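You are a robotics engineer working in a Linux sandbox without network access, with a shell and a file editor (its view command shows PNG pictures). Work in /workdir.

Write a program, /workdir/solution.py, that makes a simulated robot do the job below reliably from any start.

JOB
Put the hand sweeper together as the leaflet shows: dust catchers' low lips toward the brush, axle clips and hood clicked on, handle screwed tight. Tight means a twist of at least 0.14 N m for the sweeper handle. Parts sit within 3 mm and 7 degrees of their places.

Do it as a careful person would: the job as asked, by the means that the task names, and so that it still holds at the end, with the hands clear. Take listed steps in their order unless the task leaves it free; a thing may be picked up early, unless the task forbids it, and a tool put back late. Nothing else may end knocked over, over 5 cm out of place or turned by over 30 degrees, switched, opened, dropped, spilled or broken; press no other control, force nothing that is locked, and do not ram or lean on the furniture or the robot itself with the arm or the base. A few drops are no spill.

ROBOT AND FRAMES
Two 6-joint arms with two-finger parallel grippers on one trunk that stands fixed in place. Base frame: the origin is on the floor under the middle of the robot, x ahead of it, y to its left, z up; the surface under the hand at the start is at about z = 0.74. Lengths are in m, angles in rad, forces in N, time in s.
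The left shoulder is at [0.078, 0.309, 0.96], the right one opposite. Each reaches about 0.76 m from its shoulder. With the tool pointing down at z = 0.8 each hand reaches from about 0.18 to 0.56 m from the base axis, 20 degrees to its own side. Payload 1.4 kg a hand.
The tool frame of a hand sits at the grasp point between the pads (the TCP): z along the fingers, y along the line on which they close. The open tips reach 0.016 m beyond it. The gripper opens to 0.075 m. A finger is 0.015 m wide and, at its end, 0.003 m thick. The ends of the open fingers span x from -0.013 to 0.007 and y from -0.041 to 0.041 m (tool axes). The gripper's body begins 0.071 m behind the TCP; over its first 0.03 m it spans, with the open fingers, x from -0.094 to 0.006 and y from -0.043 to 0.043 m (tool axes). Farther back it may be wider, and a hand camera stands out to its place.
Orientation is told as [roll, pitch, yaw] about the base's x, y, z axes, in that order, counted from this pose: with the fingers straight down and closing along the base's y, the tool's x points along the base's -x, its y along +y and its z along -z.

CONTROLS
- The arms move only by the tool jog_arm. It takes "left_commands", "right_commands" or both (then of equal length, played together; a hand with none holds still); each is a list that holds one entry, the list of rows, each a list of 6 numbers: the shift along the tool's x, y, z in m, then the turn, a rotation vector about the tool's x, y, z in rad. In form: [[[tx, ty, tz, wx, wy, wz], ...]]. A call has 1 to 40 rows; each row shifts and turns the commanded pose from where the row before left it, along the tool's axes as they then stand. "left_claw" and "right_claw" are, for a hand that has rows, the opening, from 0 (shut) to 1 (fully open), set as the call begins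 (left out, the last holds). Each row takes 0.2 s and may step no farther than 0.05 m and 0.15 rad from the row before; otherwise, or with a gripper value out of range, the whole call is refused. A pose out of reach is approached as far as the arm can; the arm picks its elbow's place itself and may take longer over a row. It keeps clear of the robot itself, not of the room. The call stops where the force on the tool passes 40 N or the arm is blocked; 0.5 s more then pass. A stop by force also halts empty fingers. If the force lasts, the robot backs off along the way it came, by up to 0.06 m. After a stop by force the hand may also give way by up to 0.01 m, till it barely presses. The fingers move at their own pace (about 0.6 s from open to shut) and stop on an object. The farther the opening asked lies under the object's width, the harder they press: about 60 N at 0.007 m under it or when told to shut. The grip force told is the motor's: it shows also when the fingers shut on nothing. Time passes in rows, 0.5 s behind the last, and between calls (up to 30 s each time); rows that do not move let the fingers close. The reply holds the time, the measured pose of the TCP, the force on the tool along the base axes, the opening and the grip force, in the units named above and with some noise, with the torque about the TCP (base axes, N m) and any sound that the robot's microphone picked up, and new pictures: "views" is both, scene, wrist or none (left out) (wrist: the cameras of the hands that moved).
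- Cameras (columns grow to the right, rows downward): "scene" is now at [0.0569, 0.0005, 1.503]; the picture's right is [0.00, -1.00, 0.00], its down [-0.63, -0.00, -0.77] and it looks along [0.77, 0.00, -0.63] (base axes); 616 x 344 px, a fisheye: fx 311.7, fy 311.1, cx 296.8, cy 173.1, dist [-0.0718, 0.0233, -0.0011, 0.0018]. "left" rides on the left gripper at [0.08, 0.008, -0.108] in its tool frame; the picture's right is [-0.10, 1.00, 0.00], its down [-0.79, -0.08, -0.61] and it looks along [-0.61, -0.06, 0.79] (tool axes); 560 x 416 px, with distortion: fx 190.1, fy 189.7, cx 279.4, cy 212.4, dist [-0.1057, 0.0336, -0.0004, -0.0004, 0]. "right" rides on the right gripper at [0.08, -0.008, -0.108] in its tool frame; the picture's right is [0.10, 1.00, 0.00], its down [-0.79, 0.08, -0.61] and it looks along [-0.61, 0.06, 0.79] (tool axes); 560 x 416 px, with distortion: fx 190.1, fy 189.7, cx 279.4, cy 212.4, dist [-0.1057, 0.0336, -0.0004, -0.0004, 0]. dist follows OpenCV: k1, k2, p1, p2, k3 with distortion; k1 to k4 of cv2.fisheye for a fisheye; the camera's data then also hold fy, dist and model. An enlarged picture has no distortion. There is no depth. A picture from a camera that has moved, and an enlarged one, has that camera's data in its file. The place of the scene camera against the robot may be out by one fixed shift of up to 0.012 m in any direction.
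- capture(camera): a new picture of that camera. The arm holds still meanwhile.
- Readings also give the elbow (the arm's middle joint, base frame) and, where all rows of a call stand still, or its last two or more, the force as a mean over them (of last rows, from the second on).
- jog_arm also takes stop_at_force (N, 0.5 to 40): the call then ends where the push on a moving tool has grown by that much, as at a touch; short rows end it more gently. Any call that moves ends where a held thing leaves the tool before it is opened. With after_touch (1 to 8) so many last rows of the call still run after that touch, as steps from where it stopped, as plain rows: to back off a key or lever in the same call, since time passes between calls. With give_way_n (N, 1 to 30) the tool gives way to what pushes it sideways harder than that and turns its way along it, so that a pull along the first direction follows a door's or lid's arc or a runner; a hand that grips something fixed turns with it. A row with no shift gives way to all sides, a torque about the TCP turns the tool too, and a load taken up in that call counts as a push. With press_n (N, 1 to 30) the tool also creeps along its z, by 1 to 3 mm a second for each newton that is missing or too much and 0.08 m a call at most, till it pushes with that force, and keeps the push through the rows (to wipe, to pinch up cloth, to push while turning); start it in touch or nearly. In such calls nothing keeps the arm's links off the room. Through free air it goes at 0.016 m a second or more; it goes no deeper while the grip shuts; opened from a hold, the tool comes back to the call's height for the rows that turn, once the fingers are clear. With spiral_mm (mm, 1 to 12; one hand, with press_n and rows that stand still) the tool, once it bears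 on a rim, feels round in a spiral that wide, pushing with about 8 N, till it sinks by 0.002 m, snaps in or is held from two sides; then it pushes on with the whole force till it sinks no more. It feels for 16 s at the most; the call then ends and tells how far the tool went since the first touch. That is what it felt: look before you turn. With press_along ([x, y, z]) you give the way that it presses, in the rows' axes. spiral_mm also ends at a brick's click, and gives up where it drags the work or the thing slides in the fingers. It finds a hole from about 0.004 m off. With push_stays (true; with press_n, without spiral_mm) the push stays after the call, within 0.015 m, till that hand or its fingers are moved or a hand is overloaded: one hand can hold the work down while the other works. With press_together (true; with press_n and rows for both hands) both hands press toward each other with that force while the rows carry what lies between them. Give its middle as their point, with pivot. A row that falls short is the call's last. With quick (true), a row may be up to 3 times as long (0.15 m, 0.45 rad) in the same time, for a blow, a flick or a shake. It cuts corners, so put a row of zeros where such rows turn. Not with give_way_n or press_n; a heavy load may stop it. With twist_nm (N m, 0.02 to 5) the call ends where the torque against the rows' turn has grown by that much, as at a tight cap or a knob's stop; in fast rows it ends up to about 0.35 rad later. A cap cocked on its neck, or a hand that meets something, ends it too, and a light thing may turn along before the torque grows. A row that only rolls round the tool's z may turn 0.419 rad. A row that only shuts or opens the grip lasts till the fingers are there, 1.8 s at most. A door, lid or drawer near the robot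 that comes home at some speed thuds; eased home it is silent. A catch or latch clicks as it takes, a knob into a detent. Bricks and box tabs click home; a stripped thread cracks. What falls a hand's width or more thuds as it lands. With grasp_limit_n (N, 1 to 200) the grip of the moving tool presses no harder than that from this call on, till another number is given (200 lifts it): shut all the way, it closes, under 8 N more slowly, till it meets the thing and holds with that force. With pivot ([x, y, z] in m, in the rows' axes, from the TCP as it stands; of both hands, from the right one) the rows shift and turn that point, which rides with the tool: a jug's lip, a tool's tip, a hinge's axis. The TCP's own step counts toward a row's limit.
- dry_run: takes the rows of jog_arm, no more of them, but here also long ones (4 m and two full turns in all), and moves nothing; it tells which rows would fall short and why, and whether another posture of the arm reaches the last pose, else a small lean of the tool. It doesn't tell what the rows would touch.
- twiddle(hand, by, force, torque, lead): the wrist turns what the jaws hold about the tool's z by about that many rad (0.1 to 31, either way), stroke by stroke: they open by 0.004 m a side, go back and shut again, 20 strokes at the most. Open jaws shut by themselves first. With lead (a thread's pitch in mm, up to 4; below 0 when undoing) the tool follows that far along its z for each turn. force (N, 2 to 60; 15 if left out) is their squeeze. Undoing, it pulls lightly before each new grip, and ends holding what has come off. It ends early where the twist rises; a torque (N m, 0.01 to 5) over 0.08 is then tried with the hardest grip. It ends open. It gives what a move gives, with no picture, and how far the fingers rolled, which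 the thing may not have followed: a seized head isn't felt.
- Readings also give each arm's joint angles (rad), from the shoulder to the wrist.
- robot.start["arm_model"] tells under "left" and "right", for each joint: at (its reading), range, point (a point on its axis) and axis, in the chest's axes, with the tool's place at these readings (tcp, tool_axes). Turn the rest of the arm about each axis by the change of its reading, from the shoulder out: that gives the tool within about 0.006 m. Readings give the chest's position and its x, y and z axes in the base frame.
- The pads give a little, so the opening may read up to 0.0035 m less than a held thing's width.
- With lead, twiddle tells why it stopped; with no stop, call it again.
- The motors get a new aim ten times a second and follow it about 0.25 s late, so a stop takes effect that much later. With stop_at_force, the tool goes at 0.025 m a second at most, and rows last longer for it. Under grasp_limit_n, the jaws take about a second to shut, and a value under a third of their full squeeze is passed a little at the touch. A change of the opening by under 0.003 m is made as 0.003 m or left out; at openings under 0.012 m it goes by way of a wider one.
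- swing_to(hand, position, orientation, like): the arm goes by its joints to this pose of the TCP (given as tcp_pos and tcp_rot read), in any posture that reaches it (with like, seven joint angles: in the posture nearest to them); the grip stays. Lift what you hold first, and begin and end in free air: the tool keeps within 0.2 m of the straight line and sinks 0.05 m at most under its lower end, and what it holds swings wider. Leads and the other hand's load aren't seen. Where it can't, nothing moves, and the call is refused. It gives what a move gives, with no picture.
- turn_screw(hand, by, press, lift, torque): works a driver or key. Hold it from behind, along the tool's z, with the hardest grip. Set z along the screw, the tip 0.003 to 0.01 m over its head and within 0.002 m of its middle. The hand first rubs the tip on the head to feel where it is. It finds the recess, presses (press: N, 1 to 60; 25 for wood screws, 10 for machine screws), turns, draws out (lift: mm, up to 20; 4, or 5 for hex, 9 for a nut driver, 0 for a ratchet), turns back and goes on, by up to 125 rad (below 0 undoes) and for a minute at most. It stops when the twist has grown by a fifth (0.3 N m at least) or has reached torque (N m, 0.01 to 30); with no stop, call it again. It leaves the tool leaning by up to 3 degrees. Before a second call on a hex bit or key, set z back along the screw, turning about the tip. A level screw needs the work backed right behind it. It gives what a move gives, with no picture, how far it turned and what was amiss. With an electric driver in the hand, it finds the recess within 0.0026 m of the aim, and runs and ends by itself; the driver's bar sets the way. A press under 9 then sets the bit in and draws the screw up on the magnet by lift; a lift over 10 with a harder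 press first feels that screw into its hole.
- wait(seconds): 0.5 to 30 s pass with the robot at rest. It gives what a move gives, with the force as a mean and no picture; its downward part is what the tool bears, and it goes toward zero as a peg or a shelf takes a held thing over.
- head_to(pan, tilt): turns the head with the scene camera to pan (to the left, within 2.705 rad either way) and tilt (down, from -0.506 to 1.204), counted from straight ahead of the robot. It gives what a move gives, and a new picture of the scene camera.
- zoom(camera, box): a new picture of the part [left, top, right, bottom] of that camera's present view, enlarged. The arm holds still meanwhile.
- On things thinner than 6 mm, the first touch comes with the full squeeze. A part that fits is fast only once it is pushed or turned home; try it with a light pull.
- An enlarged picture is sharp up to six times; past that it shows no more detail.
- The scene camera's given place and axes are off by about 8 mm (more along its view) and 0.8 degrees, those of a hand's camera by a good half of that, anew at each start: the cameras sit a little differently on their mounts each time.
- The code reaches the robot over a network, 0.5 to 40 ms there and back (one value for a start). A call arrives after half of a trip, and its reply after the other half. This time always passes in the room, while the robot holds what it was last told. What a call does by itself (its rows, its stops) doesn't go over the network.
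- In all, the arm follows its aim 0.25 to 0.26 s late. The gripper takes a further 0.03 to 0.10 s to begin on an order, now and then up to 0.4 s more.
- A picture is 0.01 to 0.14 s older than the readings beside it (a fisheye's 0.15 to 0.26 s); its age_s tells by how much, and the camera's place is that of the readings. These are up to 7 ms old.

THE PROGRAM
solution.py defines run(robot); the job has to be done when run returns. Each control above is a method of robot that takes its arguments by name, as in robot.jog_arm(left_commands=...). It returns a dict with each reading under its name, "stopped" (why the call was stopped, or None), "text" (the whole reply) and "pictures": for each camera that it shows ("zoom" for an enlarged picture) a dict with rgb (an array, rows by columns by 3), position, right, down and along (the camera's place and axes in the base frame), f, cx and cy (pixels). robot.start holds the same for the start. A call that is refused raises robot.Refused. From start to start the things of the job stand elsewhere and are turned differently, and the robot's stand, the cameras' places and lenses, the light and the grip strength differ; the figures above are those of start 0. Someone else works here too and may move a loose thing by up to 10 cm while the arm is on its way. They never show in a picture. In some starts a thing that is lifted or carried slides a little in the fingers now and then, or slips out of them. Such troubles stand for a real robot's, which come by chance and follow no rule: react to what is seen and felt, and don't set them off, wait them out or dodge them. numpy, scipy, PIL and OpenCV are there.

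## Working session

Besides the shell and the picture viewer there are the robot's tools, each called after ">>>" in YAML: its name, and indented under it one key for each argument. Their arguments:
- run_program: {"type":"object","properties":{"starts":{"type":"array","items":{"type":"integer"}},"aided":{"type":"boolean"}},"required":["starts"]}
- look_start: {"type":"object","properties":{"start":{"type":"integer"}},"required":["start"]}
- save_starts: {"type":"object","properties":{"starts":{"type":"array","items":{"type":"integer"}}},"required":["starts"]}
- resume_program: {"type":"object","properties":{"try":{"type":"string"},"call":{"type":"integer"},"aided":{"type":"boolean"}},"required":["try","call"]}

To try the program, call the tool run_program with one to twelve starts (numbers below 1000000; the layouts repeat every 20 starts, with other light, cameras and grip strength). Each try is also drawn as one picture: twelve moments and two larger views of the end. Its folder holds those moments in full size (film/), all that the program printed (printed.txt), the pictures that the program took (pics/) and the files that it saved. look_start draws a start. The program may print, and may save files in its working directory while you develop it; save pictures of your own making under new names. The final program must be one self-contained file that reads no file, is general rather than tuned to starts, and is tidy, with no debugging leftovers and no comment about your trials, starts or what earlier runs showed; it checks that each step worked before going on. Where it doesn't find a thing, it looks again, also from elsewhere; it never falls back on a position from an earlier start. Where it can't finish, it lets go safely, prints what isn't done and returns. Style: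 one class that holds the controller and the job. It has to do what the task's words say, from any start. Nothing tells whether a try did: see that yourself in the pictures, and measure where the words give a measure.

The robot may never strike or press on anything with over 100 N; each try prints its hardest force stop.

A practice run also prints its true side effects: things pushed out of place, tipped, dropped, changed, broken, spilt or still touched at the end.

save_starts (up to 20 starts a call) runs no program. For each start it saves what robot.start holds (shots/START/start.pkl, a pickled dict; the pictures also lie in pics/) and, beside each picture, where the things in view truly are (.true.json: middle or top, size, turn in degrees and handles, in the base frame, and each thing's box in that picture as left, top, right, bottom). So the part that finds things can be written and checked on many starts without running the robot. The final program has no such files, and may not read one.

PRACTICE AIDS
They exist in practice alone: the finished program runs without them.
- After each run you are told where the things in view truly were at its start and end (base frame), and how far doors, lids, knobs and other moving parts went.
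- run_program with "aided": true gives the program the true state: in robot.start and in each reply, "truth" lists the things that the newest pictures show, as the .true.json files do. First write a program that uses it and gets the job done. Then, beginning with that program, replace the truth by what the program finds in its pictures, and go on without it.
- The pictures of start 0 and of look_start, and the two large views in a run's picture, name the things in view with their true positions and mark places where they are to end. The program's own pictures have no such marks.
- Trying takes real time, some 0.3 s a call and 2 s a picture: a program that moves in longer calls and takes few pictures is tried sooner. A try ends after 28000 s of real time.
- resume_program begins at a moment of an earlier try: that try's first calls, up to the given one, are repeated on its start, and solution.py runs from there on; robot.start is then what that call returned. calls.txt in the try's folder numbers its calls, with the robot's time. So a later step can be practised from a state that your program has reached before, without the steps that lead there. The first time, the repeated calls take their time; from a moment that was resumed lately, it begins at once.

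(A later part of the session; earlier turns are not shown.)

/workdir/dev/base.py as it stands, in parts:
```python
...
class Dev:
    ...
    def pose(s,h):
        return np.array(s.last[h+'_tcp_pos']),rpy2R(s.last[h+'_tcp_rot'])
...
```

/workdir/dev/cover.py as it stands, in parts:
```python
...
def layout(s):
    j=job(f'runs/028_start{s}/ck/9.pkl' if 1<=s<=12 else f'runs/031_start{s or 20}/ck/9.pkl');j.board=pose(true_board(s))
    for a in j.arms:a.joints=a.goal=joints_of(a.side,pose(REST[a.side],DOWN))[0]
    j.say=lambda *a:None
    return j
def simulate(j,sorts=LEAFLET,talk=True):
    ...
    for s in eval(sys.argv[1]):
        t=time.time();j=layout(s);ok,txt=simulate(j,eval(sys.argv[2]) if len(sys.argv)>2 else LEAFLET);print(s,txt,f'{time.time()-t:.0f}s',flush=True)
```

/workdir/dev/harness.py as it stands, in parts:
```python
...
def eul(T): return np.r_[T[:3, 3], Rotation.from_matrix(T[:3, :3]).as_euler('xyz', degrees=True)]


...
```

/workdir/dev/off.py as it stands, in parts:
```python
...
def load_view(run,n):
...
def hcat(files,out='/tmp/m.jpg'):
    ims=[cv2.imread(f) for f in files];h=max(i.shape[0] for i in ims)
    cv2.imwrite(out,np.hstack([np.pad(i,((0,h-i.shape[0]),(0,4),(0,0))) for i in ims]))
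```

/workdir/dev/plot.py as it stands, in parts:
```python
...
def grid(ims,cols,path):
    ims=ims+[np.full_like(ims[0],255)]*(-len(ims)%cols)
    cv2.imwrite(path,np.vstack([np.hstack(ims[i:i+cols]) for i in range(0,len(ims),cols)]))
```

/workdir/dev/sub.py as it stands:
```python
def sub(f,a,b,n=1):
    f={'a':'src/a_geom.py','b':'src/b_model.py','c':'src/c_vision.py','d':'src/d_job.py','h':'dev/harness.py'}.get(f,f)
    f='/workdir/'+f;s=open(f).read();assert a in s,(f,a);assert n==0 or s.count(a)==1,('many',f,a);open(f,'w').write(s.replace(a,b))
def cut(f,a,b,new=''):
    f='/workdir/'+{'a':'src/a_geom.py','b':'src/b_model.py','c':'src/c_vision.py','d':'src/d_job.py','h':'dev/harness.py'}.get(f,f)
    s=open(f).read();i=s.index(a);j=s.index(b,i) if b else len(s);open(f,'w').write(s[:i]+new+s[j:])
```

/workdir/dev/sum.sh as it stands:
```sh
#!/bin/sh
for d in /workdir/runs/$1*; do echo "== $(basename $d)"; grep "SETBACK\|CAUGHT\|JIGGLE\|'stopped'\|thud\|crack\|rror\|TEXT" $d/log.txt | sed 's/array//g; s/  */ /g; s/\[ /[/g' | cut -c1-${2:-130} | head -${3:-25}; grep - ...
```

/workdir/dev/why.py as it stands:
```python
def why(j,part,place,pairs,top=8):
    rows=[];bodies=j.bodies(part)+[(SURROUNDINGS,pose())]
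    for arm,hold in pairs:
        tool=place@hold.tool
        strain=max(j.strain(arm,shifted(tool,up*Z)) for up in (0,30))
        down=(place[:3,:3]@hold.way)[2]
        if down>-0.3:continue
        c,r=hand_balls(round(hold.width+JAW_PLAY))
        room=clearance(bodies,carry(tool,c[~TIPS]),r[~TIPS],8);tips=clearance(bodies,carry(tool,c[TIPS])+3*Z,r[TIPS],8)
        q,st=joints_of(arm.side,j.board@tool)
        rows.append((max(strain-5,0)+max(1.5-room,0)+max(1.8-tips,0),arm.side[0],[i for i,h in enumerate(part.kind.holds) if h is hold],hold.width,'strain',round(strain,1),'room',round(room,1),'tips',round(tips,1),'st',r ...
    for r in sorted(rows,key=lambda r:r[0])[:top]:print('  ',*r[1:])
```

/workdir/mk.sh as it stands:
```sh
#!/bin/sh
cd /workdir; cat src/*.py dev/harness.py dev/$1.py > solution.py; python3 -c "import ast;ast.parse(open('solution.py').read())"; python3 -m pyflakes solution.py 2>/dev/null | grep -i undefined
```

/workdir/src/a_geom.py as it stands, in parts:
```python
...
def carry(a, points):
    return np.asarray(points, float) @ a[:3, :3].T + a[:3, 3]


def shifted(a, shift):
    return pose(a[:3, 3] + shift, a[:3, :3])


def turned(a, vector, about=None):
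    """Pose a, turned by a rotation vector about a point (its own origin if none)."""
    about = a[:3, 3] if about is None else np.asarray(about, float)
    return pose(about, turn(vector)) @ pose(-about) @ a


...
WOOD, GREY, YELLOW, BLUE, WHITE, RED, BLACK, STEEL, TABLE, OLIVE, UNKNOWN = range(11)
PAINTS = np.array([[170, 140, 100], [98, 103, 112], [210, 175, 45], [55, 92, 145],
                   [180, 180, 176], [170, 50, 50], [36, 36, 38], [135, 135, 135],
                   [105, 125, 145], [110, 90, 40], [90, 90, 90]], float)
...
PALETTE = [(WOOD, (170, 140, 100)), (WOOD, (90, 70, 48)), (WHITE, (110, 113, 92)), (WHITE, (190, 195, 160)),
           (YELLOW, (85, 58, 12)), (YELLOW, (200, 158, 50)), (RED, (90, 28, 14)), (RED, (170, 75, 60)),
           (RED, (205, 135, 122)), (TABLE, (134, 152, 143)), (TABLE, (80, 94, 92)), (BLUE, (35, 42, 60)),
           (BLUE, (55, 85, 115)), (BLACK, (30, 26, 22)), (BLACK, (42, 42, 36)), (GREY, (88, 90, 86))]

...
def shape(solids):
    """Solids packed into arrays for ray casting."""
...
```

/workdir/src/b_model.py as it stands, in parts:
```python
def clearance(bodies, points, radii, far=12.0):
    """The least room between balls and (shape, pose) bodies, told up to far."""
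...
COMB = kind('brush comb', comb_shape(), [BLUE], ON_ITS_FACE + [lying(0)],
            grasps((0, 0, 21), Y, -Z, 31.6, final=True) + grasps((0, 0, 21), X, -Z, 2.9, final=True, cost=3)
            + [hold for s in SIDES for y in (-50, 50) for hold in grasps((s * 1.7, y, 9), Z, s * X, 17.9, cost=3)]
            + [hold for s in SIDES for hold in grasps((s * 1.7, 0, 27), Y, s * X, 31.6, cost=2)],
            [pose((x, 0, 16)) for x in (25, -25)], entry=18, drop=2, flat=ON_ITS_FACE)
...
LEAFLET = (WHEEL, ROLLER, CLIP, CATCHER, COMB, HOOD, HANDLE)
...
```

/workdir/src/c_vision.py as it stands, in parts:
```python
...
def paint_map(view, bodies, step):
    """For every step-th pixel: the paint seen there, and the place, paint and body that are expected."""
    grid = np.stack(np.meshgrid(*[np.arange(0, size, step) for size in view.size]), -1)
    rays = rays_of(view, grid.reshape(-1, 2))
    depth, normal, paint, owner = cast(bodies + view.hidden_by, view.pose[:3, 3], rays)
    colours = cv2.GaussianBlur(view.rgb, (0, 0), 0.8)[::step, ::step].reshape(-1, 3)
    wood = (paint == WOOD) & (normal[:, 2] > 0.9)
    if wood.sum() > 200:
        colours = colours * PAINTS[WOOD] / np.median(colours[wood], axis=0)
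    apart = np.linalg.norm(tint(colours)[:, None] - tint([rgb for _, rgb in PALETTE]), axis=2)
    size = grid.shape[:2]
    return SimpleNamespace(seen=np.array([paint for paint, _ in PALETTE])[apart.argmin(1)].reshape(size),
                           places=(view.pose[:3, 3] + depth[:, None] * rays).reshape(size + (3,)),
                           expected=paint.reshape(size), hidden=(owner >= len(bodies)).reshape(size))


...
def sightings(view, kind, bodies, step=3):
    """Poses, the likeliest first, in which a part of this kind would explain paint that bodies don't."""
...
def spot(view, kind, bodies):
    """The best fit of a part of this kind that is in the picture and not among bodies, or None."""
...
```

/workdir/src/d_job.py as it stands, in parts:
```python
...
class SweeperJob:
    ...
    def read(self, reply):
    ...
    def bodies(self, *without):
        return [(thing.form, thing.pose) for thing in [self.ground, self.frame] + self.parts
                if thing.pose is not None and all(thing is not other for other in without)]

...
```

```bash
cd /workdir; cat > /tmp/e.py <<'E'
exec(open('/workdir/dev/sub.py').read())
sub('b',"(BLUE, (55, 85, 115)), (BLACK, (30, 26, 22)),","(BLUE, (55, 85, 115)), (BLUE, (86, 116, 152)), (BLACK, (30, 26, 22)),")
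E
python3 /tmp/e.py; cat > /tmp/c.py <<'E'
exec(open('/workdir/dev/off.py').read())
fs=[]
for run,n in (('037_start35',483),('037_start35',427),('037_start35',434)):
    v=load_view(run,n);B=v.bodies
    P=paint_map(v,B,3)
    im=PAINTS[P.seen].astype(np.uint8)[:,:,::-1];cv2.imwrite(f'/tmp/p{n}.jpg',cv2.resize(im,None,fx=450/im.shape[1],fy=450/im.shape[1],interpolation=0));fs.append(f'/tmp/p{n}.jpg')
    S=sightings(v,COMB,B);print(n,len(S),[eul(s).round() for s in S[:3]])
    f=spot(v,COMB,B);print('   ',f and (f.share,f.count,eul(f.pose)))
hcat(fs)
E
python3 /tmp/c.py
```

```text
483 0 []
    None
427 0 []
    None
434 0 []
    NoneTraceback (most recent call last):
  File "/tmp/e.py", line 2, in <module>
    sub('b',"(BLUE, (55, 85, 115)), (BLACK, (30, 26, 22)),","(BLUE, (55, 85, 115)), (BLUE, (86, 116, 152)), (BLACK, (30, 26, 22)),")
    ~~~^^^^^^^^^^^^^^^^^^^^^^^^^^^^^^^^^^^^^^^^^^^^^^^^^^^^^^^^^^^^^^^^^^^^^^^^^^^^^^^^^^^^^^^^^^^^^^^^^^^^^^^^^^^^^^^^^^^^^^^^^^^^^
  File "<string>", line 3, in sub
AssertionError: ('/workdir/src/b_model.py', '(BLUE, (55, 85, 115)), (BLACK, (30, 26, 22)),')
```

View /tmp/m.jpg

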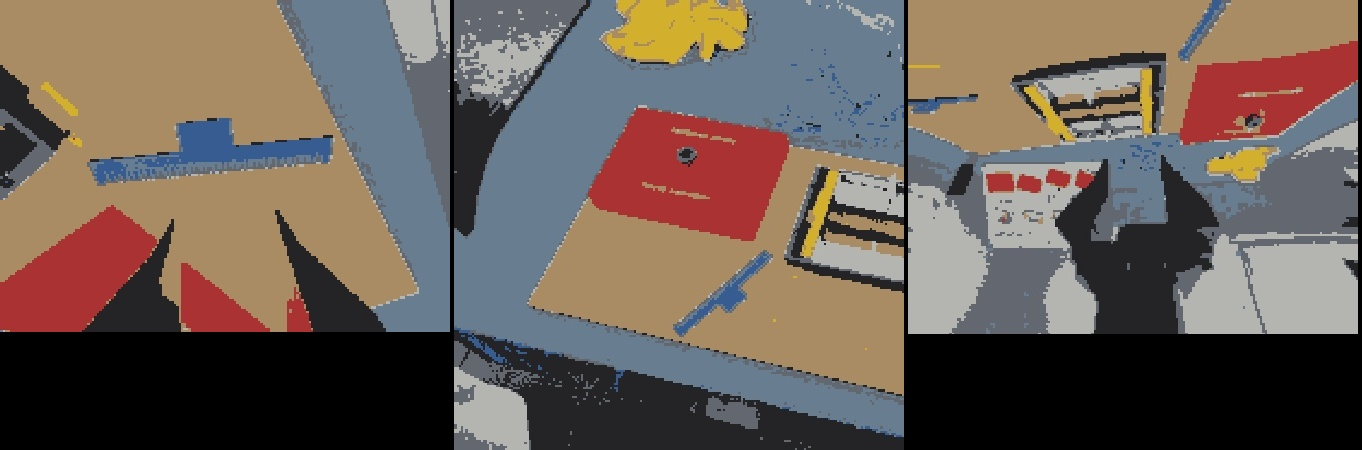

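```bash
cd /workdir; cat > /tmp/e.py <<'E'
exec(open('/workdir/dev/sub.py').read())
sub('a',"(BLUE, (55, 85, 115)), (BLACK, (30, 26, 22)), (BLACK, (42, 42, 36)), (GREY, (88, 90, 86))]","(BLUE, (55, 85, 115)), (BLUE, (86, 116, 152)), (BLACK, (30, 26, 22)), (BLACK, (42, 42, 36)),\n           (GREY, (88, 90, 86))]") if '(GREY, (88, 90, 86))' in open('/workdir/src/a_geom.py').read() else print('notA')
sub('c',"""    size = grid.shape[:2]
    return SimpleNamespace(seen=np.array([paint for paint, _ in PALETTE])[apart.argmin(1)].reshape(size),
                           places=""","""    seen, size = np.array([paint for paint, _ in PALETTE])[apart.argmin(1)], grid.shape[:2]
    seen[wood & (seen == TABLE)] = BLUE
    return SimpleNamespace(seen=seen.reshape(size),
                           places=""")
E
python3 /tmp/e.py; python3 /tmp/c.py
```

```text
483 6 [array([-82., 187.,   2.,  60., -90.,   0.]), array([-94., 173.,   0.,   0.,   0.,  60.]), array([-85., 184.,   2.,  66., -90.,   0.])]
    (np.float64(0.9818384799387935), 154, array([-81.03, 182.18,   1.49,  74.64, -89.78, -14.3 ]))
427 6 [array([-92., 167.,   0.,   0.,   0.,  60.]), array([-86., 175.,   2.,  60., -90.,   0.]), array([-86., 178.,   2.,  66., -90.,   0.])]
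    (np.float64(1.0), 61, array([-81.32, 181.47,   1.54,  29.91, -89.93,  30.37]))
434 0 []
    None<sys>:0: UserWarning: Gimbal lock detected. Setting third angle to zero since it is not possible to uniquely determine all angles.
```

```bash
cd /workdir; cat > dev/drops.py <<'E'
import sys,warnings;warnings.simplefilter('ignore');args=sys.argv[1:];sys.argv=['x','lib']
exec(open('/workdir/dev/cover.py').read())
sort=eval(args[0]);rng=np.random.default_rng(int(args[2]) if len(args)>2 else 0)
for k in range(int(args[1])):
    s=int(rng.integers(20));j=layout(s)
    for so in LEAFLET[:LEAFLET.index(sort)]:
        for g in so.goals:
            p=next(p for p in j.parts if p.kind is so and p.goal is None);p.goal=g;p.pose=j.frame.pose@g
    ps=[p for p in j.parts if p.kind is sort]
    for p,g in zip(ps[1:],sort.goals[:-1]):p.goal=g;p.pose=j.frame.pose@g
    p=ps[0];p.stands=False;B=j.bodies(p)
    for _ in range(200):
        lie=sort.lies[int(rng.integers(len(sort.lies)))] if sort is not COMB else sort.flat[int(rng.integers(2))]
        T=shifted(turned(lie,rng.uniform(0,360)*Z),(rng.uniform(-130,130),rng.uniform(-350,100),0))
        d=carry(T,sort.form.dots)+2.5*Z
        if clearance(B,d,np.zeros(len(d)),1)>0:break
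    p.pose=T;t=time.time();e=eul(T).round()
    ok,txt=simulate(j,[sort],talk=False);print(s,e,txt,f'{time.time()-t:.0f}s',flush=True)
E
(timeout 500 python3 dev/drops.py COMB 8 > /tmp/o1 2>&1 &  timeout 500 python3 dev/drops.py WHEEL 12 > /tmp/o2 2>&1; timeout 300 python3 dev/drops.py HANDLE 6 > /tmp/o3 2>&1; wait); cat /tmp/o1 /tmp/o2 /tmp/o3
```

```text
17 [-141. -294.    2. -152.   90.    0.] comb r17.9(12)>l31.6 2s
5 [  95. -189.    2.   40.   90.    0.] comb r17.9(14)>l31.6 2s
9 [-134. -168.    2.  -83.   90.    0.] comb r17.9(12)>l31.6 1s
19 [  75. -343.    2.   10.  -90.    0.] comb r17.9(18)>l31.6 2s
1 [ -89.   92.    2. -172.  -90.    0.] comb l17.9(21)>r31.6 1s
0 [-125.  -31.    2.   44.   90.    0.] comb r17.9(14)>l31.6 1s
8 [ 109. -287.    2.  -92.  -90.    0.] comb r17.9(13)>l31.6 1s
7 [  90. -136.    2.   89.   90.    0.] comb r17.9(14)>l31.6 1s
17 [ 28. -22.  20.   0.   0. -31.] whee l13.2(0) 1s
16 [  82. -349.   12.   70.    0.  -23.] whee NONE 1s
10 [ 101. -248.   12.   70.    0.  141.] whee r40(10)>l13.2 2s
14 [  21. -216.   20.    0.    0.   33.] whee r13.2(1) 1s
18 [ 115. -186.   12.  -70.    0.   72.] whee NONE 0s
12 [ 111. -152.   20.    0.    0. -134.] whee r13.2(0) 1s
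9 [  30. -337.   12.   70.    0.  -96.] whee NONE 3s
18 [-67.  50.  20.   0.   0.  93.] whee l13.2(1) 1s
11 [ -92. -167.   20.    0.    0.  -55.] whee l13.2(0) 1s
11 [ -59.  -34.   20.    0.    0. -125.] whee l13.2(0) 1s
1 [ -79.  -90.   12.  -70.    0. -118.] whee r40(10)>l13.2 1s
18 [-111. -125.   12.   70.    0.  -14.] whee NONE 2s
17 [  60. -271.   11.   -0.   86.   12.] hand l26.8(25) lay l26.8(0) 13s
12 [  11. -215.   11.    0.   86.  -49.] hand l26.8(16) lay l26.8(0) 16s
9 [125. -42.  11.   0.  86.  -1.] hand NONE 0s
8 [ 117. -143.   11.   -0.   86.   -2.] hand NONE 0s
16 [125.  81.  11.  -0.  86. -49.] hand NONE 1s
15 [123.  50.  11.  -0.  86.  54.] hand NONE 1s
```

```bash
cd /workdir; ./mk.sh t1
```

```text
(no output)
```

>>> run_program:
  starts: [22,26,28,29,30,33,34,35,36,38,39,40]

```text
start 22: the program ran to its end; ended at 1048 s after 555 calls; force stops 0; side effects: none; picture: runs/044_start22/film.png
truly, at the start (base frame, m): brush roller middle [0.402, -0.117, 0.769], turned 0.0 degrees; sweeper wheel middle [0.411, 0.238, 0.769], turned 0.0 degrees; sweeper wheel middle [0.412, 0.178, 0.769], turned 0.0 degrees; sweeper wheel middle [0.412, 0.118, 0.769], turned 0.0 degrees; sweeper wheel middle [0.412, 0.058, 0.769], turned 0.0 degrees; brush comb middle [0.467, -0.117, 0.769], turned -90.0 degrees; brush comb middle [0.507, -0.117, 0.769], turned -90.0 degrees; dust catcher middle [0.4, 0.423, 0.772], turned -90.0 degrees; dust catcher middle [0.472, 0.423, 0.772], turned -90.0 degrees; axle clip middle [0.566, -0.064, 0.759], turned -24.0 degrees; axle clip middle [0.661, -0.092, 0.753], turned -168.0 degrees; sweeper hood middle [0.594, 0.423, 0.777], turned -90.0 degrees; sweeper handle middle [0.647, -0.217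, 0.82], turned -90.0 degrees; sweeper work board middle [0.522, 0.148, 0.756], turned -90.0 degrees; sweeper frame middle [0.562, 0.148, 0.766], turned -90.0 degrees
truly, at the end (base frame, m): dust catcher middle [0.612, 0.148, 0.776], turned 90.0 degrees; dust catcher middle [0.511, 0.148, 0.776], turned -90.0 degrees; sweeper hood middle [0.562, 0.149, 0.799], turned -90.0 degrees; sweeper handle middle [0.562, 0.149, 0.883], turned -31.0 degrees
The sweeper is put together.

start 26: the program ran to its end; ended at 1206 s after 691 calls; force stops 0; side effects: none; picture: runs/044_start26/film.png
truly, at the start (base frame, m): brush roller middle [0.352, -0.117, 0.769], turned 0.0 degrees; sweeper wheel middle [0.361, 0.238, 0.769], turned 0.0 degrees; sweeper wheel middle [0.362, 0.178, 0.769], turned 0.0 degrees; sweeper wheel middle [0.362, 0.118, 0.769], turned 0.0 degrees; sweeper wheel middle [0.362, 0.058, 0.769], turned 0.0 degrees; brush comb middle [0.417, -0.117, 0.769], turned -90.0 degrees; brush comb middle [0.457, -0.117, 0.769], turned -90.0 degrees; dust catcher middle [0.338, 0.497, 0.772], turned -100.0 degrees; dust catcher middle [0.422, 0.423, 0.772], turned -90.0 degrees; axle clip middle [0.507, -0.097, 0.768], turned 0.0 degrees; axle clip middle [0.59, -0.037, 0.754], turned -137.0 degrees; sweeper hood middle [0.544, 0.423, 0.777], turned -90.0 degrees; sweeper handle middle [0.597, -0.217, 0.82], turned -90.0 degrees; sweeper work board middle [0.472, 0.148, 0.756], turned -90.0 degrees; sweeper frame middle [0.512, 0.148, 0.766], turned -90.0 degrees
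truly, at the end (base frame, m): brush roller middle [0.512, 0.148, 0.77], turned 0.0 degrees; sweeper wheel middle [0.549, 0.242, 0.77], turned 0.0 degrees; sweeper wheel middle [0.477, 0.241, 0.77], turned 0.0 degrees; sweeper wheel middle [0.548, 0.054, 0.77], turned 0.0 degrees; sweeper wheel middle [0.476, 0.054, 0.77], turned 0.0 degrees; dust catcher middle [0.562, 0.148, 0.776], turned 90.0 degrees; dust catcher middle [0.461, 0.148, 0.776], turned -90.0 degrees; axle clip middle [0.512, 0.23, 0.788], turned 90.0 degrees; axle clip middle [0.512, 0.068, 0.788], turned 90.0 degrees; sweeper hood middle [0.512, 0.149, 0.799], turned -90.0 degrees; sweeper handle middle [0.512, 0.149, 0.883], turned -30.0 degrees
The sweeper is put together.

start 28: the program ran to its end; ended at 423 s after 220 calls; force stops 0; side effects: none; picture: runs/044_start28/film.png
truly, at the start (base frame, m): brush roller middle [0.352, -0.117, 0.769], turned 0.0 degrees; sweeper wheel middle [0.361, 0.238, 0.769], turned 0.0 degrees; sweeper wheel middle [0.362, 0.178, 0.769], turned 0.0 degrees; sweeper wheel middle [0.362, 0.118, 0.769], turned 0.0 degrees; sweeper wheel middle [0.362, 0.058, 0.769], turned 0.0 degrees; brush comb middle [0.417, -0.117, 0.769], turned -90.0 degrees; brush comb middle [0.457, -0.117, 0.769], turned -90.0 degrees; dust catcher middle [0.322, 0.378, 0.772], turned -104.0 degrees; dust catcher middle [0.415, 0.454, 0.772], turned 92.0 degrees; axle clip middle [0.564, -0.134, 0.759], turned 45.0 degrees; axle clip middle [0.619, 0.034, 0.753], turned -8.0 degrees; sweeper hood middle [0.544, 0.423, 0.777], turned -90.0 degrees; sweeper handle middle [0.597, -0.217, 0.82], turned -90.0 degrees; sweeper work board middle [0.472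, 0.148, 0.756], turned -90.0 degrees; sweeper frame middle [0.512, 0.148, 0.766], turned -90.0 degrees
truly, at the end (base frame, m): brush roller middle [0.512, 0.148, 0.77], turned 0.0 degrees; sweeper wheel middle [0.549, 0.242, 0.77], turned 0.0 degrees; sweeper wheel middle [0.476, 0.242, 0.77], turned 0.0 degrees; sweeper wheel middle [0.548, 0.054, 0.77], turned 0.0 degrees; sweeper wheel middle [0.476, 0.054, 0.77], turned 0.0 degrees; brush comb middle [0.417, -0.117, 0.769], turned -90.0 degrees; brush comb middle [0.457, -0.117, 0.769], turned -90.0 degrees; dust catcher middle [0.322, 0.378, 0.772], turned -104.0 degrees; dust catcher middle [0.415, 0.454, 0.772], turned 92.0 degrees; axle clip middle [0.512, 0.229, 0.788], turned 90.0 degrees; axle clip middle [0.618, 0.034, 0.753], turned -8.0 degrees; sweeper hood middle [0.544, 0.423, 0.777], turned -90.0 degrees; sweeper handle middle [0.597, -0.217, 0.82], turned -90.0 degrees
gave up

start 29: the program ran to its end; ended at 871 s after 516 calls; force stops 0; side effects: none; picture: runs/044_start29/film.png
truly, at the start (base frame, m): brush roller middle [0.352, -0.117, 0.769], turned 0.0 degrees; sweeper wheel middle [0.361, 0.238, 0.769], turned 0.0 degrees; sweeper wheel middle [0.362, 0.178, 0.769], turned 0.0 degrees; sweeper wheel middle [0.362, 0.118, 0.769], turned 0.0 degrees; sweeper wheel middle [0.362, 0.058, 0.769], turned 0.0 degrees; brush comb middle [0.417, -0.117, 0.769], turned -90.0 degrees; brush comb middle [0.457, -0.117, 0.769], turned -90.0 degrees; dust catcher middle [0.326, 0.475, 0.772], turned -75.0 degrees; dust catcher middle [0.422, 0.423, 0.772], turned -90.0 degrees; axle clip middle [0.507, -0.097, 0.768], turned 0.0 degrees; axle clip middle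 [0.615, -0.076, 0.753], turned -33.0 degrees; sweeper hood middle [0.544, 0.423, 0.777], turned -90.0 degrees; sweeper handle middle [0.597, -0.217, 0.82], turned -90.0 degrees; sweeper work board middle [0.472, 0.148, 0.756], turned -90.0 degrees; sweeper frame middle [0.512, 0.148, 0.766], turned -90.0 degrees
truly, at the end (base frame, m): sweeper hood middle [0.512, 0.148, 0.799], turned -90.0 degrees; sweeper handle middle [0.512, 0.148, 0.883], turned -30.0 degrees
The sweeper is put together.

start 30: the program ran to its end; ended at 1140 s after 668 calls; force stops 0; side effects: none; picture: runs/044_start30/film.png
truly, at the start (base frame, m): brush roller middle [0.302, -0.167, 0.769], turned 0.0 degrees; sweeper wheel middle [0.312, 0.188, 0.769], turned 0.0 degrees; sweeper wheel middle [0.312, 0.128, 0.769], turned 0.0 degrees; sweeper wheel middle [0.312, 0.068, 0.769], turned 0.0 degrees; sweeper wheel middle [0.312, 0.008, 0.769], turned 0.0 degrees; brush comb middle [0.367, -0.167, 0.769], turned -90.0 degrees; brush comb middle [0.407, -0.167, 0.769], turned -90.0 degrees; dust catcher middle [0.3, 0.373, 0.772], turned -90.0 degrees; dust catcher middle [0.372, 0.373, 0.772], turned -90.0 degrees; axle clip middle [0.457, -0.147, 0.768], turned 0.0 degrees; axle clip middle [0.434, -0.042, 0.753], turned 89.0 degrees; sweeper hood middle [0.494, 0.373, 0.777], turned -90.0 degrees; sweeper handle middle [0.547, -0.267, 0.82], turned -90.0 degrees; sweeper work board middle [0.422, 0.098, 0.756], turned -90.0 degrees; sweeper frame middle [0.462, 0.098, 0.766], turned -90.0 degrees; hand sweeper leaflet middle [0.748, -0.197, 0.873], turned -81.0 degrees
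truly, at the end (base frame, m): sweeper wheel middle [0.427, 0.193, 0.77], turned 179.0 degrees; dust catcher middle [0.513, 0.098, 0.776], turned 90.0 degrees; dust catcher middle [0.412, 0.099, 0.776], turned -90.0 degrees; sweeper hood middle [0.462, 0.099, 0.799], turned -90.0 degrees; sweeper handle middle [0.462, 0.099, 0.883], turned -61.0 degrees
The sweeper is put together.

start 33: the program ran to its end; ended at 836 s after 488 calls; force stops 0; side effects: none; picture: runs/044_start33/film.png
truly, at the start (base frame, m): brush roller middle [0.302, -0.167, 0.769], turned 0.0 degrees; sweeper wheel middle [0.312, 0.188, 0.769], turned 0.0 degrees; sweeper wheel middle [0.312, 0.128, 0.769], turned 0.0 degrees; sweeper wheel middle [0.312, 0.068, 0.769], turned 0.0 degrees; sweeper wheel middle [0.312, 0.008, 0.769], turned 0.0 degrees; brush comb middle [0.367, -0.167, 0.769], turned -90.0 degrees; brush comb middle [0.407, -0.167, 0.769], turned -90.0 degrees; dust catcher middle [0.293, 0.391, 0.772], turned 83.0 degrees; dust catcher middle [0.372, 0.373, 0.772], turned -90.0 degrees; axle clip middle [0.457, -0.147, 0.768], turned 0.0 degrees; axle clip middle [0.541, -0.124, 0.753], turned -160.0 degrees; sweeper hood middle [0.537, 0.445, 0.775], turned -81.0 degrees; sweeper handle middle [0.547, -0.267, 0.82], turned -90.0 degrees; sweeper work board middle [0.422, 0.098, 0.756], turned -90.0 degrees; sweeper frame middle [0.462, 0.098, 0.766], turned -90.0 degrees
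truly, at the end (base frame, m): sweeper wheel middle [0.499, 0.192, 0.77], turned 0.0 degrees; axle clip middle [0.462, 0.179, 0.788], turned -90.0 degrees; sweeper hood middle [0.462, 0.098, 0.799], turned -90.0 degrees; sweeper handle middle [0.462, 0.098, 0.883], turned -60.0 degrees
The sweeper is put together.

start 34: the program ran to its end; ended at 957 s after 521 calls; force stops 0; side effects: none; picture: runs/044_start34/film.png
truly, at the start (base frame, m): brush roller middle [0.352, -0.117, 0.769], turned 0.0 degrees; sweeper wheel middle [0.361, 0.238, 0.769], turned 0.0 degrees; sweeper wheel middle [0.362, 0.178, 0.769], turned 0.0 degrees; sweeper wheel middle [0.362, 0.118, 0.769], turned 0.0 degrees; sweeper wheel middle [0.362, 0.058, 0.769], turned 0.0 degrees; brush comb middle [0.417, -0.117, 0.769], turned -90.0 degrees; brush comb middle [0.457, -0.117, 0.769], turned -90.0 degrees; dust catcher middle [0.323, 0.364, 0.772], turned 69.0 degrees; dust catcher middle [0.422, 0.423, 0.772], turned -90.0 degrees; axle clip middle [0.525, -0.048, 0.759], turned 17.0 degrees; axle clip middle [0.615, -0.057, 0.753], turned 2.0 degrees; sweeper hood middle [0.542, 0.484, 0.777], turned 88.0 degrees; sweeper handle middle [0.597, -0.217, 0.82], turned -90.0 degrees; sweeper work board middle [0.472, 0.148, 0.756], turned -90.0 degrees; sweeper frame middle [0.512, 0.148, 0.766], turned -90.0 degrees
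truly, at the end (base frame, m): axle clip middle [0.512, 0.068, 0.788], turned 90.0 degrees; axle clip middle [0.513, 0.23, 0.788], turned -90.0 degrees; sweeper hood middle [0.512, 0.149, 0.799], turned 90.0 degrees; sweeper handle middle [0.512, 0.149, 0.883], turned -31.0 degrees
The sweeper is put together.

start 35: the program ran to its end; ended at 1098 s after 617 calls; force stops 0; side effects: none; picture: runs/044_start35/film.png
truly, at the start (base frame, m): brush roller middle [0.302, -0.167, 0.769], turned 0.0 degrees; sweeper wheel middle [0.312, 0.188, 0.769], turned 0.0 degrees; sweeper wheel middle [0.312, 0.128, 0.769], turned 0.0 degrees; sweeper wheel middle [0.312, 0.068, 0.769], turned 0.0 degrees; sweeper wheel middle [0.312, 0.008, 0.769], turned 0.0 degrees; brush comb middle [0.367, -0.167, 0.769], turned -90.0 degrees; brush comb middle [0.407, -0.167, 0.769], turned -90.0 degrees; dust catcher middle [0.256, 0.306, 0.771], turned -84.0 degrees; dust catcher middle [0.372, 0.373, 0.772], turned -90.0 degrees; axle clip middle [0.569, -0.132, 0.753], turned 175.0 degrees; axle clip middle [0.484, -0.105, 0.757], turned -176.0 degrees; sweeper hood middle [0.494, 0.373, 0.777], turned -90.0 degrees; sweeper handle middle [0.547, -0.267, 0.82], turned -90.0 degrees; sweeper work board middle [0.422, 0.098, 0.756], turned -90.0 degrees; sweeper frame middle [0.462, 0.098, 0.766], turned -90.0 degrees
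truly, at the end (base frame, m): dust catcher middle [0.412, 0.098, 0.776], turned -90.0 degrees; dust catcher middle [0.514, 0.097, 0.776], turned 90.0 degrees; sweeper hood middle [0.462, 0.098, 0.799], turned -90.0 degrees; sweeper handle middle [0.462, 0.098, 0.883], turned -61.0 degrees
The sweeper is put together.

start 36: the program ran to its end; ended at 943 s after 579 calls; force stops 0; side effects: none; picture: runs/044_start36/film.png
truly, at the start (base frame, m): brush roller middle [0.352, -0.167, 0.769], turned 0.0 degrees; sweeper wheel middle [0.362, 0.188, 0.769], turned 0.0 degrees; sweeper wheel middle [0.362, 0.128, 0.769], turned 0.0 degrees; sweeper wheel middle [0.362, 0.068, 0.769], turned 0.0 degrees; sweeper wheel middle [0.362, 0.008, 0.769], turned 0.0 degrees; brush comb middle [0.417, -0.167, 0.769], turned -90.0 degrees; brush comb middle [0.457, -0.167, 0.769], turned -90.0 degrees; dust catcher middle [0.35, 0.373, 0.772], turned -90.0 degrees; dust catcher middle [0.422, 0.373, 0.772], turned -90.0 degrees; axle clip middle [0.482, -0.042, 0.753], turned -89.0 degrees; axle clip middle [0.541, -0.134, 0.753], turned -60.0 degrees; sweeper hood middle [0.587, 0.429, 0.777], turned 16.0 degrees; sweeper handle middle [0.597, -0.267, 0.82], turned -90.0 degrees; sweeper work board middle [0.472, 0.098, 0.756], turned -90.0 degrees; sweeper frame middle [0.512, 0.098, 0.766], turned -90.0 degrees
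truly, at the end (base frame, m): sweeper hood middle [0.513, 0.097, 0.799], turned -90.0 degrees; sweeper handle middle [0.513, 0.097, 0.883], turned -60.0 degrees
The sweeper is put together.

start 38: the program ran to its end; ended at 449 s after 251 calls; force stops 0; side effects: none; picture: runs/044_start38/film.png
truly, at the start (base frame, m): brush roller middle [0.402, -0.117, 0.769], turned 0.0 degrees; sweeper wheel middle [0.411, 0.238, 0.769], turned 0.0 degrees; sweeper wheel middle [0.412, 0.178, 0.769], turned 0.0 degrees; sweeper wheel middle [0.412, 0.118, 0.769], turned 0.0 degrees; sweeper wheel middle [0.412, 0.058, 0.769], turned 0.0 degrees; brush comb middle [0.467, -0.117, 0.769], turned -90.0 degrees; brush comb middle [0.507, -0.117, 0.769], turned -90.0 degrees; dust catcher middle [0.374, 0.493, 0.772], turned -108.0 degrees; dust catcher middle [0.472, 0.423, 0.772], turned -90.0 degrees; axle clip middle [0.684, -0.043, 0.752], turned 8.0 degrees; axle clip middle [0.607, -0.097, 0.768], turned 0.0 degrees; sweeper hood middle [0.594, 0.423, 0.777], turned -90.0 degrees; sweeper handle middle [0.647, -0.217, 0.82], turned -90.0 degrees; sweeper work board middle [0.522, 0.148, 0.756], turned -90.0 degrees; sweeper frame middle [0.562, 0.148, 0.766], turned -90.0 degrees
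truly, at the end (base frame, m): brush roller middle [0.561, 0.148, 0.77], turned 0.0 degrees; sweeper wheel middle [0.598, 0.241, 0.77], turned 1.0 degrees; sweeper wheel middle [0.525, 0.242, 0.77], turned 0.0 degrees; sweeper wheel middle [0.598, 0.054, 0.77], turned -1.0 degrees; sweeper wheel middle [0.525, 0.054, 0.77], turned 1.0 degrees; brush comb middle [0.467, -0.117, 0.769], turned -90.0 degrees; brush comb middle [0.507, -0.117, 0.769], turned -90.0 degrees; dust catcher middle [0.374, 0.493, 0.772], turned -108.0 degrees; dust catcher middle [0.472, 0.423, 0.772], turned -90.0 degrees; axle clip middle [0.688, -0.043, 0.75], turned 9.0 degrees; axle clip middle [0.561, 0.229, 0.788], turned 90.0 degrees; sweeper hood middle [0.594, 0.423, 0.777], turned -90.0 degrees; sweeper handle middle [0.647, -0.217, 0.82], turned -90.0 degrees; hand sweeper leaflet middle [0.872, -0.117, 0.873], turned -74.0 degrees; sweeper frame middle [0.561, 0.148, 0.766], turned -90.0 degrees; sweeper work board middle [0.522, 0.148, 0.756], turned -90.0 degrees
gave up

start 39: the program ran to its end; ended at 1007 s after 576 calls; force stops 0; side effects: none; picture: runs/044_start39/film.png
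truly, at the start (base frame, m): brush roller middle [0.302, -0.167, 0.769], turned 0.0 degrees; sweeper wheel middle [0.311, 0.188, 0.769], turned 0.0 degrees; sweeper wheel middle [0.312, 0.128, 0.769], turned 0.0 degrees; sweeper wheel middle [0.312, 0.068, 0.769], turned 0.0 degrees; sweeper wheel middle [0.312, 0.008, 0.769], turned 0.0 degrees; brush comb middle [0.367, -0.167, 0.769], turned -90.0 degrees; brush comb middle [0.407, -0.167, 0.769], turned -90.0 degrees; dust catcher middle [0.3, 0.373, 0.772], turned -90.0 degrees; dust catcher middle [0.372, 0.373, 0.772], turned -90.0 degrees; axle clip middle [0.457, -0.147, 0.768], turned 0.0 degrees; axle clip middle [0.553, -0.166, 0.753], turned -148.0 degrees; sweeper hood middle [0.519, 0.411, 0.777], turned -83.0 degrees; sweeper handle middle [0.547, -0.267, 0.82], turned -90.0 degrees; sweeper work board middle [0.422, 0.098, 0.756], turned -90.0 degrees; sweeper frame middle [0.462, 0.098, 0.766], turned -90.0 degrees
truly, at the end (base frame, m): brush roller middle [0.463, 0.099, 0.77], turned 0.0 degrees; sweeper wheel middle [0.499, 0.193, 0.77], turned 0.0 degrees; sweeper wheel middle [0.427, 0.193, 0.77], turned 180.0 degrees; brush comb middle [0.488, 0.099, 0.783], turned -90.0 degrees; dust catcher middle [0.514, 0.099, 0.776], turned 90.0 degrees; axle clip middle [0.463, 0.18, 0.788], turned -90.0 degrees; sweeper hood middle [0.463, 0.099, 0.799], turned -90.0 degrees; sweeper handle middle [0.463, 0.099, 0.883], turned -61.0 degrees
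The sweeper is put together.

start 40: the program ran to its end; ended at 838 s after 478 calls; force stops 0; side effects: none; picture: runs/044_start40/film.png
truly, at the start (base frame, m): brush roller middle [0.352, -0.117, 0.769], turned 0.0 degrees; sweeper wheel middle [0.362, 0.238, 0.769], turned 0.0 degrees; sweeper wheel middle [0.362, 0.178, 0.769], turned 0.0 degrees; sweeper wheel middle [0.362, 0.118, 0.769], turned 0.0 degrees; sweeper wheel middle [0.362, 0.058, 0.769], turned 0.0 degrees; brush comb middle [0.417, -0.117, 0.769], turned -90.0 degrees; brush comb middle [0.457, -0.117, 0.769], turned -90.0 degrees; dust catcher middle [0.331, 0.354, 0.772], turned 84.0 degrees; dust catcher middle [0.422, 0.423, 0.772], turned -90.0 degrees; axle clip middle [0.538, -0.096, 0.753], turned -118.0 degrees; axle clip middle [0.604, -0.042, 0.753], turned 2.0 degrees; sweeper hood middle [0.544, 0.423, 0.777], turned -90.0 degrees; sweeper handle middle [0.597, -0.217, 0.82], turned -90.0 degrees; sweeper work board middle [0.472, 0.148, 0.756], turned -90.0 degrees; sweeper frame middle [0.512, 0.148, 0.766], turned -90.0 degrees
truly, at the end (base frame, m): brush roller middle [0.512, 0.149, 0.77], turned 0.0 degrees; sweeper wheel middle [0.549, 0.242, 0.77], turned 0.0 degrees; sweeper wheel middle [0.476, 0.243, 0.77], turned 180.0 degrees; sweeper wheel middle [0.548, 0.055, 0.77], turned 0.0 degrees; sweeper wheel middle [0.476, 0.055, 0.77], turned 0.0 degrees; dust catcher middle [0.562, 0.149, 0.776], turned 90.0 degrees; dust catcher middle [0.461, 0.148, 0.776], turned -90.0 degrees; axle clip middle [0.513, 0.229, 0.788], turned -90.0 degrees; axle clip middle [0.512, 0.067, 0.788], turned -90.0 degrees; sweeper hood middle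 [0.512, 0.148, 0.799], turned -90.0 degrees; sweeper handle middle [0.512, 0.148, 0.883], turned -31.0 degrees
The sweeper is put together.
```

```bash
cd /workdir; dev/sum.sh 044 125 16
```

```text
== 044_start22
 #153 jog_arm TEXT ['the right forearm leant on something, up to 7 N']
 #154 jog_arm TEXT ['the right forearm leant on something, up to 4 N']
#154 t259 SETBACK the fingers do not get down to the axle clip
 #264 jog_arm {'stopped': 'stopped in row 2 (left hand): the arm was blocked; the commanded pose is now the measured one', 'h
#370 t684 CAUGHT brush comb l 40 from [-2.8 0.8 26.8 0. 1.1 -0. ] to [1.5 -2.1 15.3 -0.5 0.7 -0. ] push 3.5 [[-3.3, 1.0, -4.2
The sweeper is put together.
== 044_start26
#188 t336 CAUGHT axle clip l 9 from [-0.4 0.3 18.5 -0.4 -0. 0.1] to [-0. 0.5 3.6 -0.3 0.5 0.1] push 3.5 [[1.5, -0.0, 1.3], [1
#203 t352 CAUGHT axle clip l 8 from [2.7 -0.6 19.8 0.5 -0.5 0. ] to [-0.3 -0.1 3.5 0.7 0.8 0. ] push 3.5 [[4.4, -0.8, 1.5], [
#216 t366 CAUGHT axle clip l 9 from [-0.7 0.1 17. -0.3 0.1 0.1] to [-0.7 1.2 3.1 0.1 0.8 0.1] push 3.5 [[0.6, 0.4, -0.2], [2.
#230 t381 CAUGHT axle clip l 9 from [-1.1 0.2 17.7 0.5 -0.2 0. ] to [0.4 -0.1 3.2 0.6 -0. -0. ] push 3.5 [[0.9, -0.2, 0.5], [
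#247 t398 CAUGHT axle clip l 9 from [0.9 0.3 21.7 -0.1 -0.5 0. ] to [-0.6 0.3 2.9 -0. 0.6 0. ] push 3.5 [[0.7, 0.7, -1.3], [0
#258 t410 CAUGHT axle clip l 8 from [1.8 -0.2 21.9 0.2 -0.6 0. ] to [-0.5 0.7 2.9 0.7 0.6 0. ] push 3.5 [[1.3, 0.3, 0.3], [0.
#275 t428 CAUGHT axle clip l 8 from [-0.4 -0.4 20.2 -0.5 -0.1 -0. ] to [-1.1 0.8 3. -0. 0.7 0. ] push 3.5 [[0.2, -0.2, 1.0], 
#285 t439 CAUGHT axle clip l 8 from [0.3 0.2 20.6 0.4 -0.3 -0.2] to [0.5 0.4 2.7 0.5 0.5 -0.1] push 3.5 [[0.4, 0.0, 0.8], [0.
#286 t441 SETBACK the axle clip catches on the frame
#491 t808 CAUGHT brush comb l 54 from [-1.6 0.3 26.7 0.1 0.3 -0. ] to [3.8 -3.1 15.4 -0.6 -0.6 0. ] push 3.5 [[-2.0, 0.2, -1.
#534 t868 CAUGHT hood l 20 from [-3.6 1.3 16.4 -0. 0.7 -0. ] to [2.1 1.2 3.5 0.3 0.4 0.1] push 3.5 [[-3.6, 1.3, -0.6], [-2.5,
#545 t881 CAUGHT hood l 20 from [-2.5 0.9 19.8 0.6 1. 0.1] to [1.3 0. 3.7 0.7 1.1 0.2] push 3.5 [[-2.5, 0.7, -0.4], [-3.3, 1.
#567 t910 CAUGHT hood l 20 from [-5.3 2. 15.6 0.2 1.3 -0. ] to [-0.3 0.7 3.5 0.2 0.9 0.1] push 3.5 [[-5.3, 2.0, -1.4], [-3.0,
The sweeper is put together.
== 044_start28
#195 t333 SETBACK no axle clip is found within reach
#203 t365 SETBACK the axle clip is not where it was
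#208 t378 SETBACK no axle clip is found within reach
#211 t388 SETBACK no axle clip is found within reach
#214 t399 SETBACK no axle clip is found within reach
#217 t411 SETBACK no axle clip is found within reach
#220 t421 SETBACK no axle clip is found within reach
gave up
== 044_start29
#210 t347 CAUGHT axle clip r 40 from [-0.6 -0.7 20.8 -0.1 -0.1 0.1] to [-0. 0.1 6.3 -0.2 0.1 0.3] push 3.5 [[0.3, 0.7, 2.7], 
#229 t367 CAUGHT axle clip r 41 from [-2.7 -2.1 12.5 -0.4 0.6 0.1] to [0.5 1.2 5.8 0. 0.1 0.2] push 3.5 [[-2.7, -2.1, -4.5], 
#242 t381 CAUGHT axle clip r 41 from [0.2 0.4 22.4 0.1 -0.3 0.1] to [0.5 0.9 9.3 -0.3 0.1 0.3] push 3.5 [[0.5, 0.3, -0.5], [0
The sweeper is put together.
== 044_start30
#257 t406 CAUGHT dust catcher l 28 from [-1.3 0.7 40.4 0.1 0.3 -0. ] to [0.3 -0.2 3.9 0.3 1.4 0. ] push 3.5 [[1.0, -0.2, 2.0]
#278 t432 CAUGHT dust catcher l 28 from [-0.5 0.2 39.3 0.3 0.3 -0.2] to [-0.5 0.2 3.6 0.7 1.7 -0.1] push 3.5 [[1.4, -0.8, 0.9
#295 t452 CAUGHT dust catcher l 29 from [-0.2 0. 44.1 -0.6 0.3 0.2] to [-0.6 0.2 3.7 0. 2.2 0.3] push 3.5 [[0.2, 0.0, -0.7], 
#308 t469 CAUGHT dust catcher l 28 from [0.1 0.2 41.3 0.1 -0.1 -0. ] to [-0.6 -1.1 4.2 0.3 1.9 0. ] push 3.5 [[-1.5, 0.4, -2.
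#324 t488 CAUGHT dust catcher l 29 from [0.5 -0.4 41.3 -0.8 0.2 -0. ] to [0.7 -0.3 2.8 -0.4 1.7 0.1] push 3.5 [[1.1, 0.1, 1.6
#336 t501 CAUGHT dust catcher l 27 from [-1.3 0.9 42.3 0.7 -0. 0. ] to [1. 3. 27.8 1.6 0.1 0.5] push 3.5 [[1.8, -0.2, 3.0], [
#359 t527 CAUGHT dust catcher l 28 from [-3.3 1.7 34. 0.1 0.5 0.1] to [0.6 0.3 3.4 0.2 0.9 0. ] push 3.5 [[-3.3, 1.7, -4.0], 
#369 t540 CAUGHT dust catcher l 27 from [-0.2 0.1 43.2 0.3 -0.2 0. ] to [-1.4 1. 27.5 0.8 0.8 0.1] push 3.5 [[1.4, 0.2, -0.1]
#370 t541 SETBACK the dust catcher catches on the frame
#384 t588 SETBACK the dust catcher is not where it was
#499 t787 CAUGHT brush comb r 39 from [-1.4 -1.3 25.7 0.1 0.2 0. ] to [1.5 3.3 15.1 0.8 -0.1 -0.1] push 3.5 [[-1.6, -1.3, -2.
#514 t803 CAUGHT brush comb r 39 from [1.2 0.4 28.6 -0.4 -0.3 0. ] to [3.4 -2.3 13.9 -1.8 -0.7 0.1] push 3.5 [[1.0, 0.3, 1.4]
#585 t919 CAUGHT handle r 54 from [3.7 3.6 27.1 1.2 -0.4 -0.1] to [5. 4.7 11.8 0.7 -0.1 -0.1] push 3.5 [[4.4, 5.0, 5.1], [4.3
The sweeper is put together.
== 044_start33
#216 t352 CAUGHT axle clip r 18 from [-1.7 -1.9 16.6 0.2 1.2 -0. ] to [2. 0.9 7.5 0.5 0.8 -0. ] push 3.5 [[-1.7, -1.9, -0.4],
#284 t450 CAUGHT dust catcher l 8 from [0.1 -0.2 41. 0.3 0.1 -0.1] to [-1.6 -0.5 22. 0.6 1.5 -0.1] push 3.5 [[1.3, -1.2, -2.1
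The sweeper is put together.
== 044_start34
#190 t314 SETBACK the axle clip lies otherwise than it seemed
#192 t328 SETBACK no axle clip is found within reach
#372 t631 CAUGHT hood l 19 from [-2.1 0.6 17.8 0.5 0.4 -0.1] to [2.3 -1.1 4.7 0.4 0.3 -0. ] push 3.5 [[-1.3, 0.5, -1.1], [-3.
The sweeper is put together.
== 044_start35
#90 t156 CAUGHT wheel r 35 from [-2.5 -1.4 35.3 -0.3 0.4 0.2] to [1.6 1.6 19.9 -0. -0. 0.1] push 3.5 [[-1.1, -0.1, -2.0], [-1
#160 t252 CAUGHT brush roller l 21 from [-1.4 -0.6 24.3 -0.6 0.2 -0. ] to [-0.8 -1.4 10.5 -0.6 0.6 -0.1] push 3.5 [[-2.2, -0.
#213 t340 CAUGHT axle clip l 10 from [-0. 0.1 19.2 -0. 0.1 0.1] to [6. -0.2 5.9 0.2 -0.4 0.1] push 3.5 [[-1.8, 0.5, -2.1], [1
#270 t429 CAUGHT axle clip l 19 from [-1.6 1. 20.3 0.3 0.1 -0.1] to [0.2 -0.8 4.9 0.6 0.7 -0.2] push 3.5 [[0.4, -0.8, 1.0], [
#310 t488 CAUGHT dust catcher l 20 from [-2.6 1.3 39.3 0.4 0.5 0.1] to [1.1 -2.5 27.3 -0.2 0.5 0. ] push 3.5 [[-2.2, 0.6, -1.
#329 t507 CAUGHT dust catcher l 19 from [1.4 0.1 39.6 -0.1 -0.2 -0. ] to [-0. 0.5 5.7 0.7 1.4 -0.1] push 3.5 [[1.4, 0.1, 0.5]
#353 t543 SETBACK the dust catcher lies otherwise than it seemed
#376 t604 SETBACK the dust catcher cannot be lined up in this grip
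#438 t706 CAUGHT brush comb l 40 from [-1.2 0.2 28.4 0.2 0.9 -0. ] to [0.7 -1.6 7.8 0.3 1.5 -0.1] push 3.5 [[-1.2, 0.2, -1.8]
The sweeper is put together.
== 044_start36
#215 t358 CAUGHT axle clip r 27 from [-0.3 0. 18.8 0. -0.1 -0. ] to [1. 0.2 3.8 -0.3 0.1 -0.1] push 3.5 [[1.3, 1.1, 0.7], [-1
#231 t376 CAUGHT axle clip r 28 from [-2.9 -2.1 12.2 -0.5 1.2 -0.2] to [4.8 3.1 7.6 0.3 -0.2 -0.3] push 3.5 [[-2.9, -2.1, -4.
#244 t392 CAUGHT axle clip r 27 from [0.3 0.3 21.4 -0. -0. 0.2] to [0.6 -0.5 2.8 -0.6 0.4 -0. ] push 3.5 [[1.0, 0.4, 0.2], [0
#264 t413 CAUGHT axle clip r 27 from [-0.5 -0.2 17.7 0.1 0.2 -0. ] to [2.1 1.3 7.8 0.1 -0. 0. ] push 3.5 [[0.9, 1.1, -0.1], [
#274 t425 CAUGHT axle clip r 27 from [0.2 0.1 20.6 0.1 0. -0. ] to [3.8 2.2 7.7 0.3 -0.4 -0.1] push 3.5 [[1.3, 1.0, 2.2], [-0
#418 t637 CAUGHT brush comb r 40 from [0.7 0.5 27.3 0.2 -0.4 -0. ] to [0.5 0.6 8.3 -0.3 0.1 -0.1] push 3.5 [[0.4, 0.5, 0.0], 
#465 t703 CAUGHT hood l 21 from [-2.4 1. 17.9 0.3 0.5 -0. ] to [0.7 -0.7 5.6 0.1 0.4 -0. ] push 3.5 [[-2.0, 0.9, -1.7], [-2.5
The sweeper is put together.
== 044_start38
#37 t81 CAUGHT wheel l 29 from [-1.3 0. 36.7 -0.3 0.4 0.1] to [1.6 -0. 19.5 -0.2 0.5 0.1] push 3.5 [[-0.8, -0.1, 0.5], [-0.8,
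#178 t278 SETBACK the fingers do not get down to the axle clip
#220 t365 SETBACK no axle clip is found within reach
#238 t402 SETBACK the fingers do not get down to the axle clip
#240 t408 SETBACK no axle clip is found within reach
#243 t409 SETBACK no axle clip is found within reach
#246 t419 SETBACK no axle clip is found within reach
#251 t449 SETBACK the axle clip lies otherwise than it seemed
gave up
== 044_start39
#282 t474 CAUGHT brush comb l 39 from [-1.1 0.7 28.3 -0.3 0.9 -0.1] to [0.6 -0.6 7.2 0.1 1.5 -0.1] push 3.5 [[-1.2, 1.2, -1.2
#293 t488 CAUGHT brush comb l 40 from [1. -0.7 29.9 -0.2 0.1 -0.1] to [0.7 -0.3 7.6 0.3 1.1 0.1] push 3.5 [[-0.7, 0.1, -1.1],
#305 t502 CAUGHT brush comb l 40 from [1.4 -0.9 29.3 -0.3 -0.2 -0. ] to [-0.1 -0.2 7.6 0.2 0.9 0.1] push 3.5 [[-0.0, 0.0, -1.
#318 t517 CAUGHT brush comb l 40 from [0.4 0.1 26.9 -0.1 0.2 0.1] to [1. 0.3 8.2 0.5 0.7 0.1] push 3.5 [[0.8, -0.2, -0.5], [0
#332 t532 CAUGHT brush comb l 41 from [1.3 -0.6 29. -0.4 0.2 0. ] to [4.5 -4. 15.4 -0.9 0.2 0.1] push 3.5 [[-0.2, -0.1, -0.4]
#341 t544 CAUGHT brush comb l 41 from [0.2 -0.2 27.7 -0.1 -0. -0.2] to [4.5 -3.4 16. -0.4 -0.2 0.2] push 3.5 [[-0.7, 0.9, -1.
#350 t554 CAUGHT brush comb l 42 from [0.9 -0.7 28.9 -0.1 -0. 0.1] to [5.4 -4.1 15.7 -0.6 -0.3 0.4] push 3.5 [[0.0, 0.3, -0.2
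#362 t569 CAUGHT brush comb l 40 from [1.3 -0.8 29.6 -0.5 0.2 0. ] to [0.9 0.5 6.8 0.3 1.3 0.1] push 3.5 [[1.8, -0.9, 1.0], [
#363 t571 SETBACK the brush comb catches on the frame
#431 t709 CAUGHT brush comb l 20 from [-1.5 0.9 27.8 0.3 -0.2 0.1] to [2.8 -3.3 16.3 -0.2 -0.2 -0.1] push 3.5 [[-1.2, 0.4, -1
The sweeper is put together.
== 044_start40
#315 t507 CAUGHT brush comb l 30 from [-1.7 0.5 27.8 0.6 -0.1 0.1] to [0.6 -1.8 8. 0.5 0.3 -0.1] push 3.5 [[0.8, -1.0, 0.4], 
The sweeper is put together.
```

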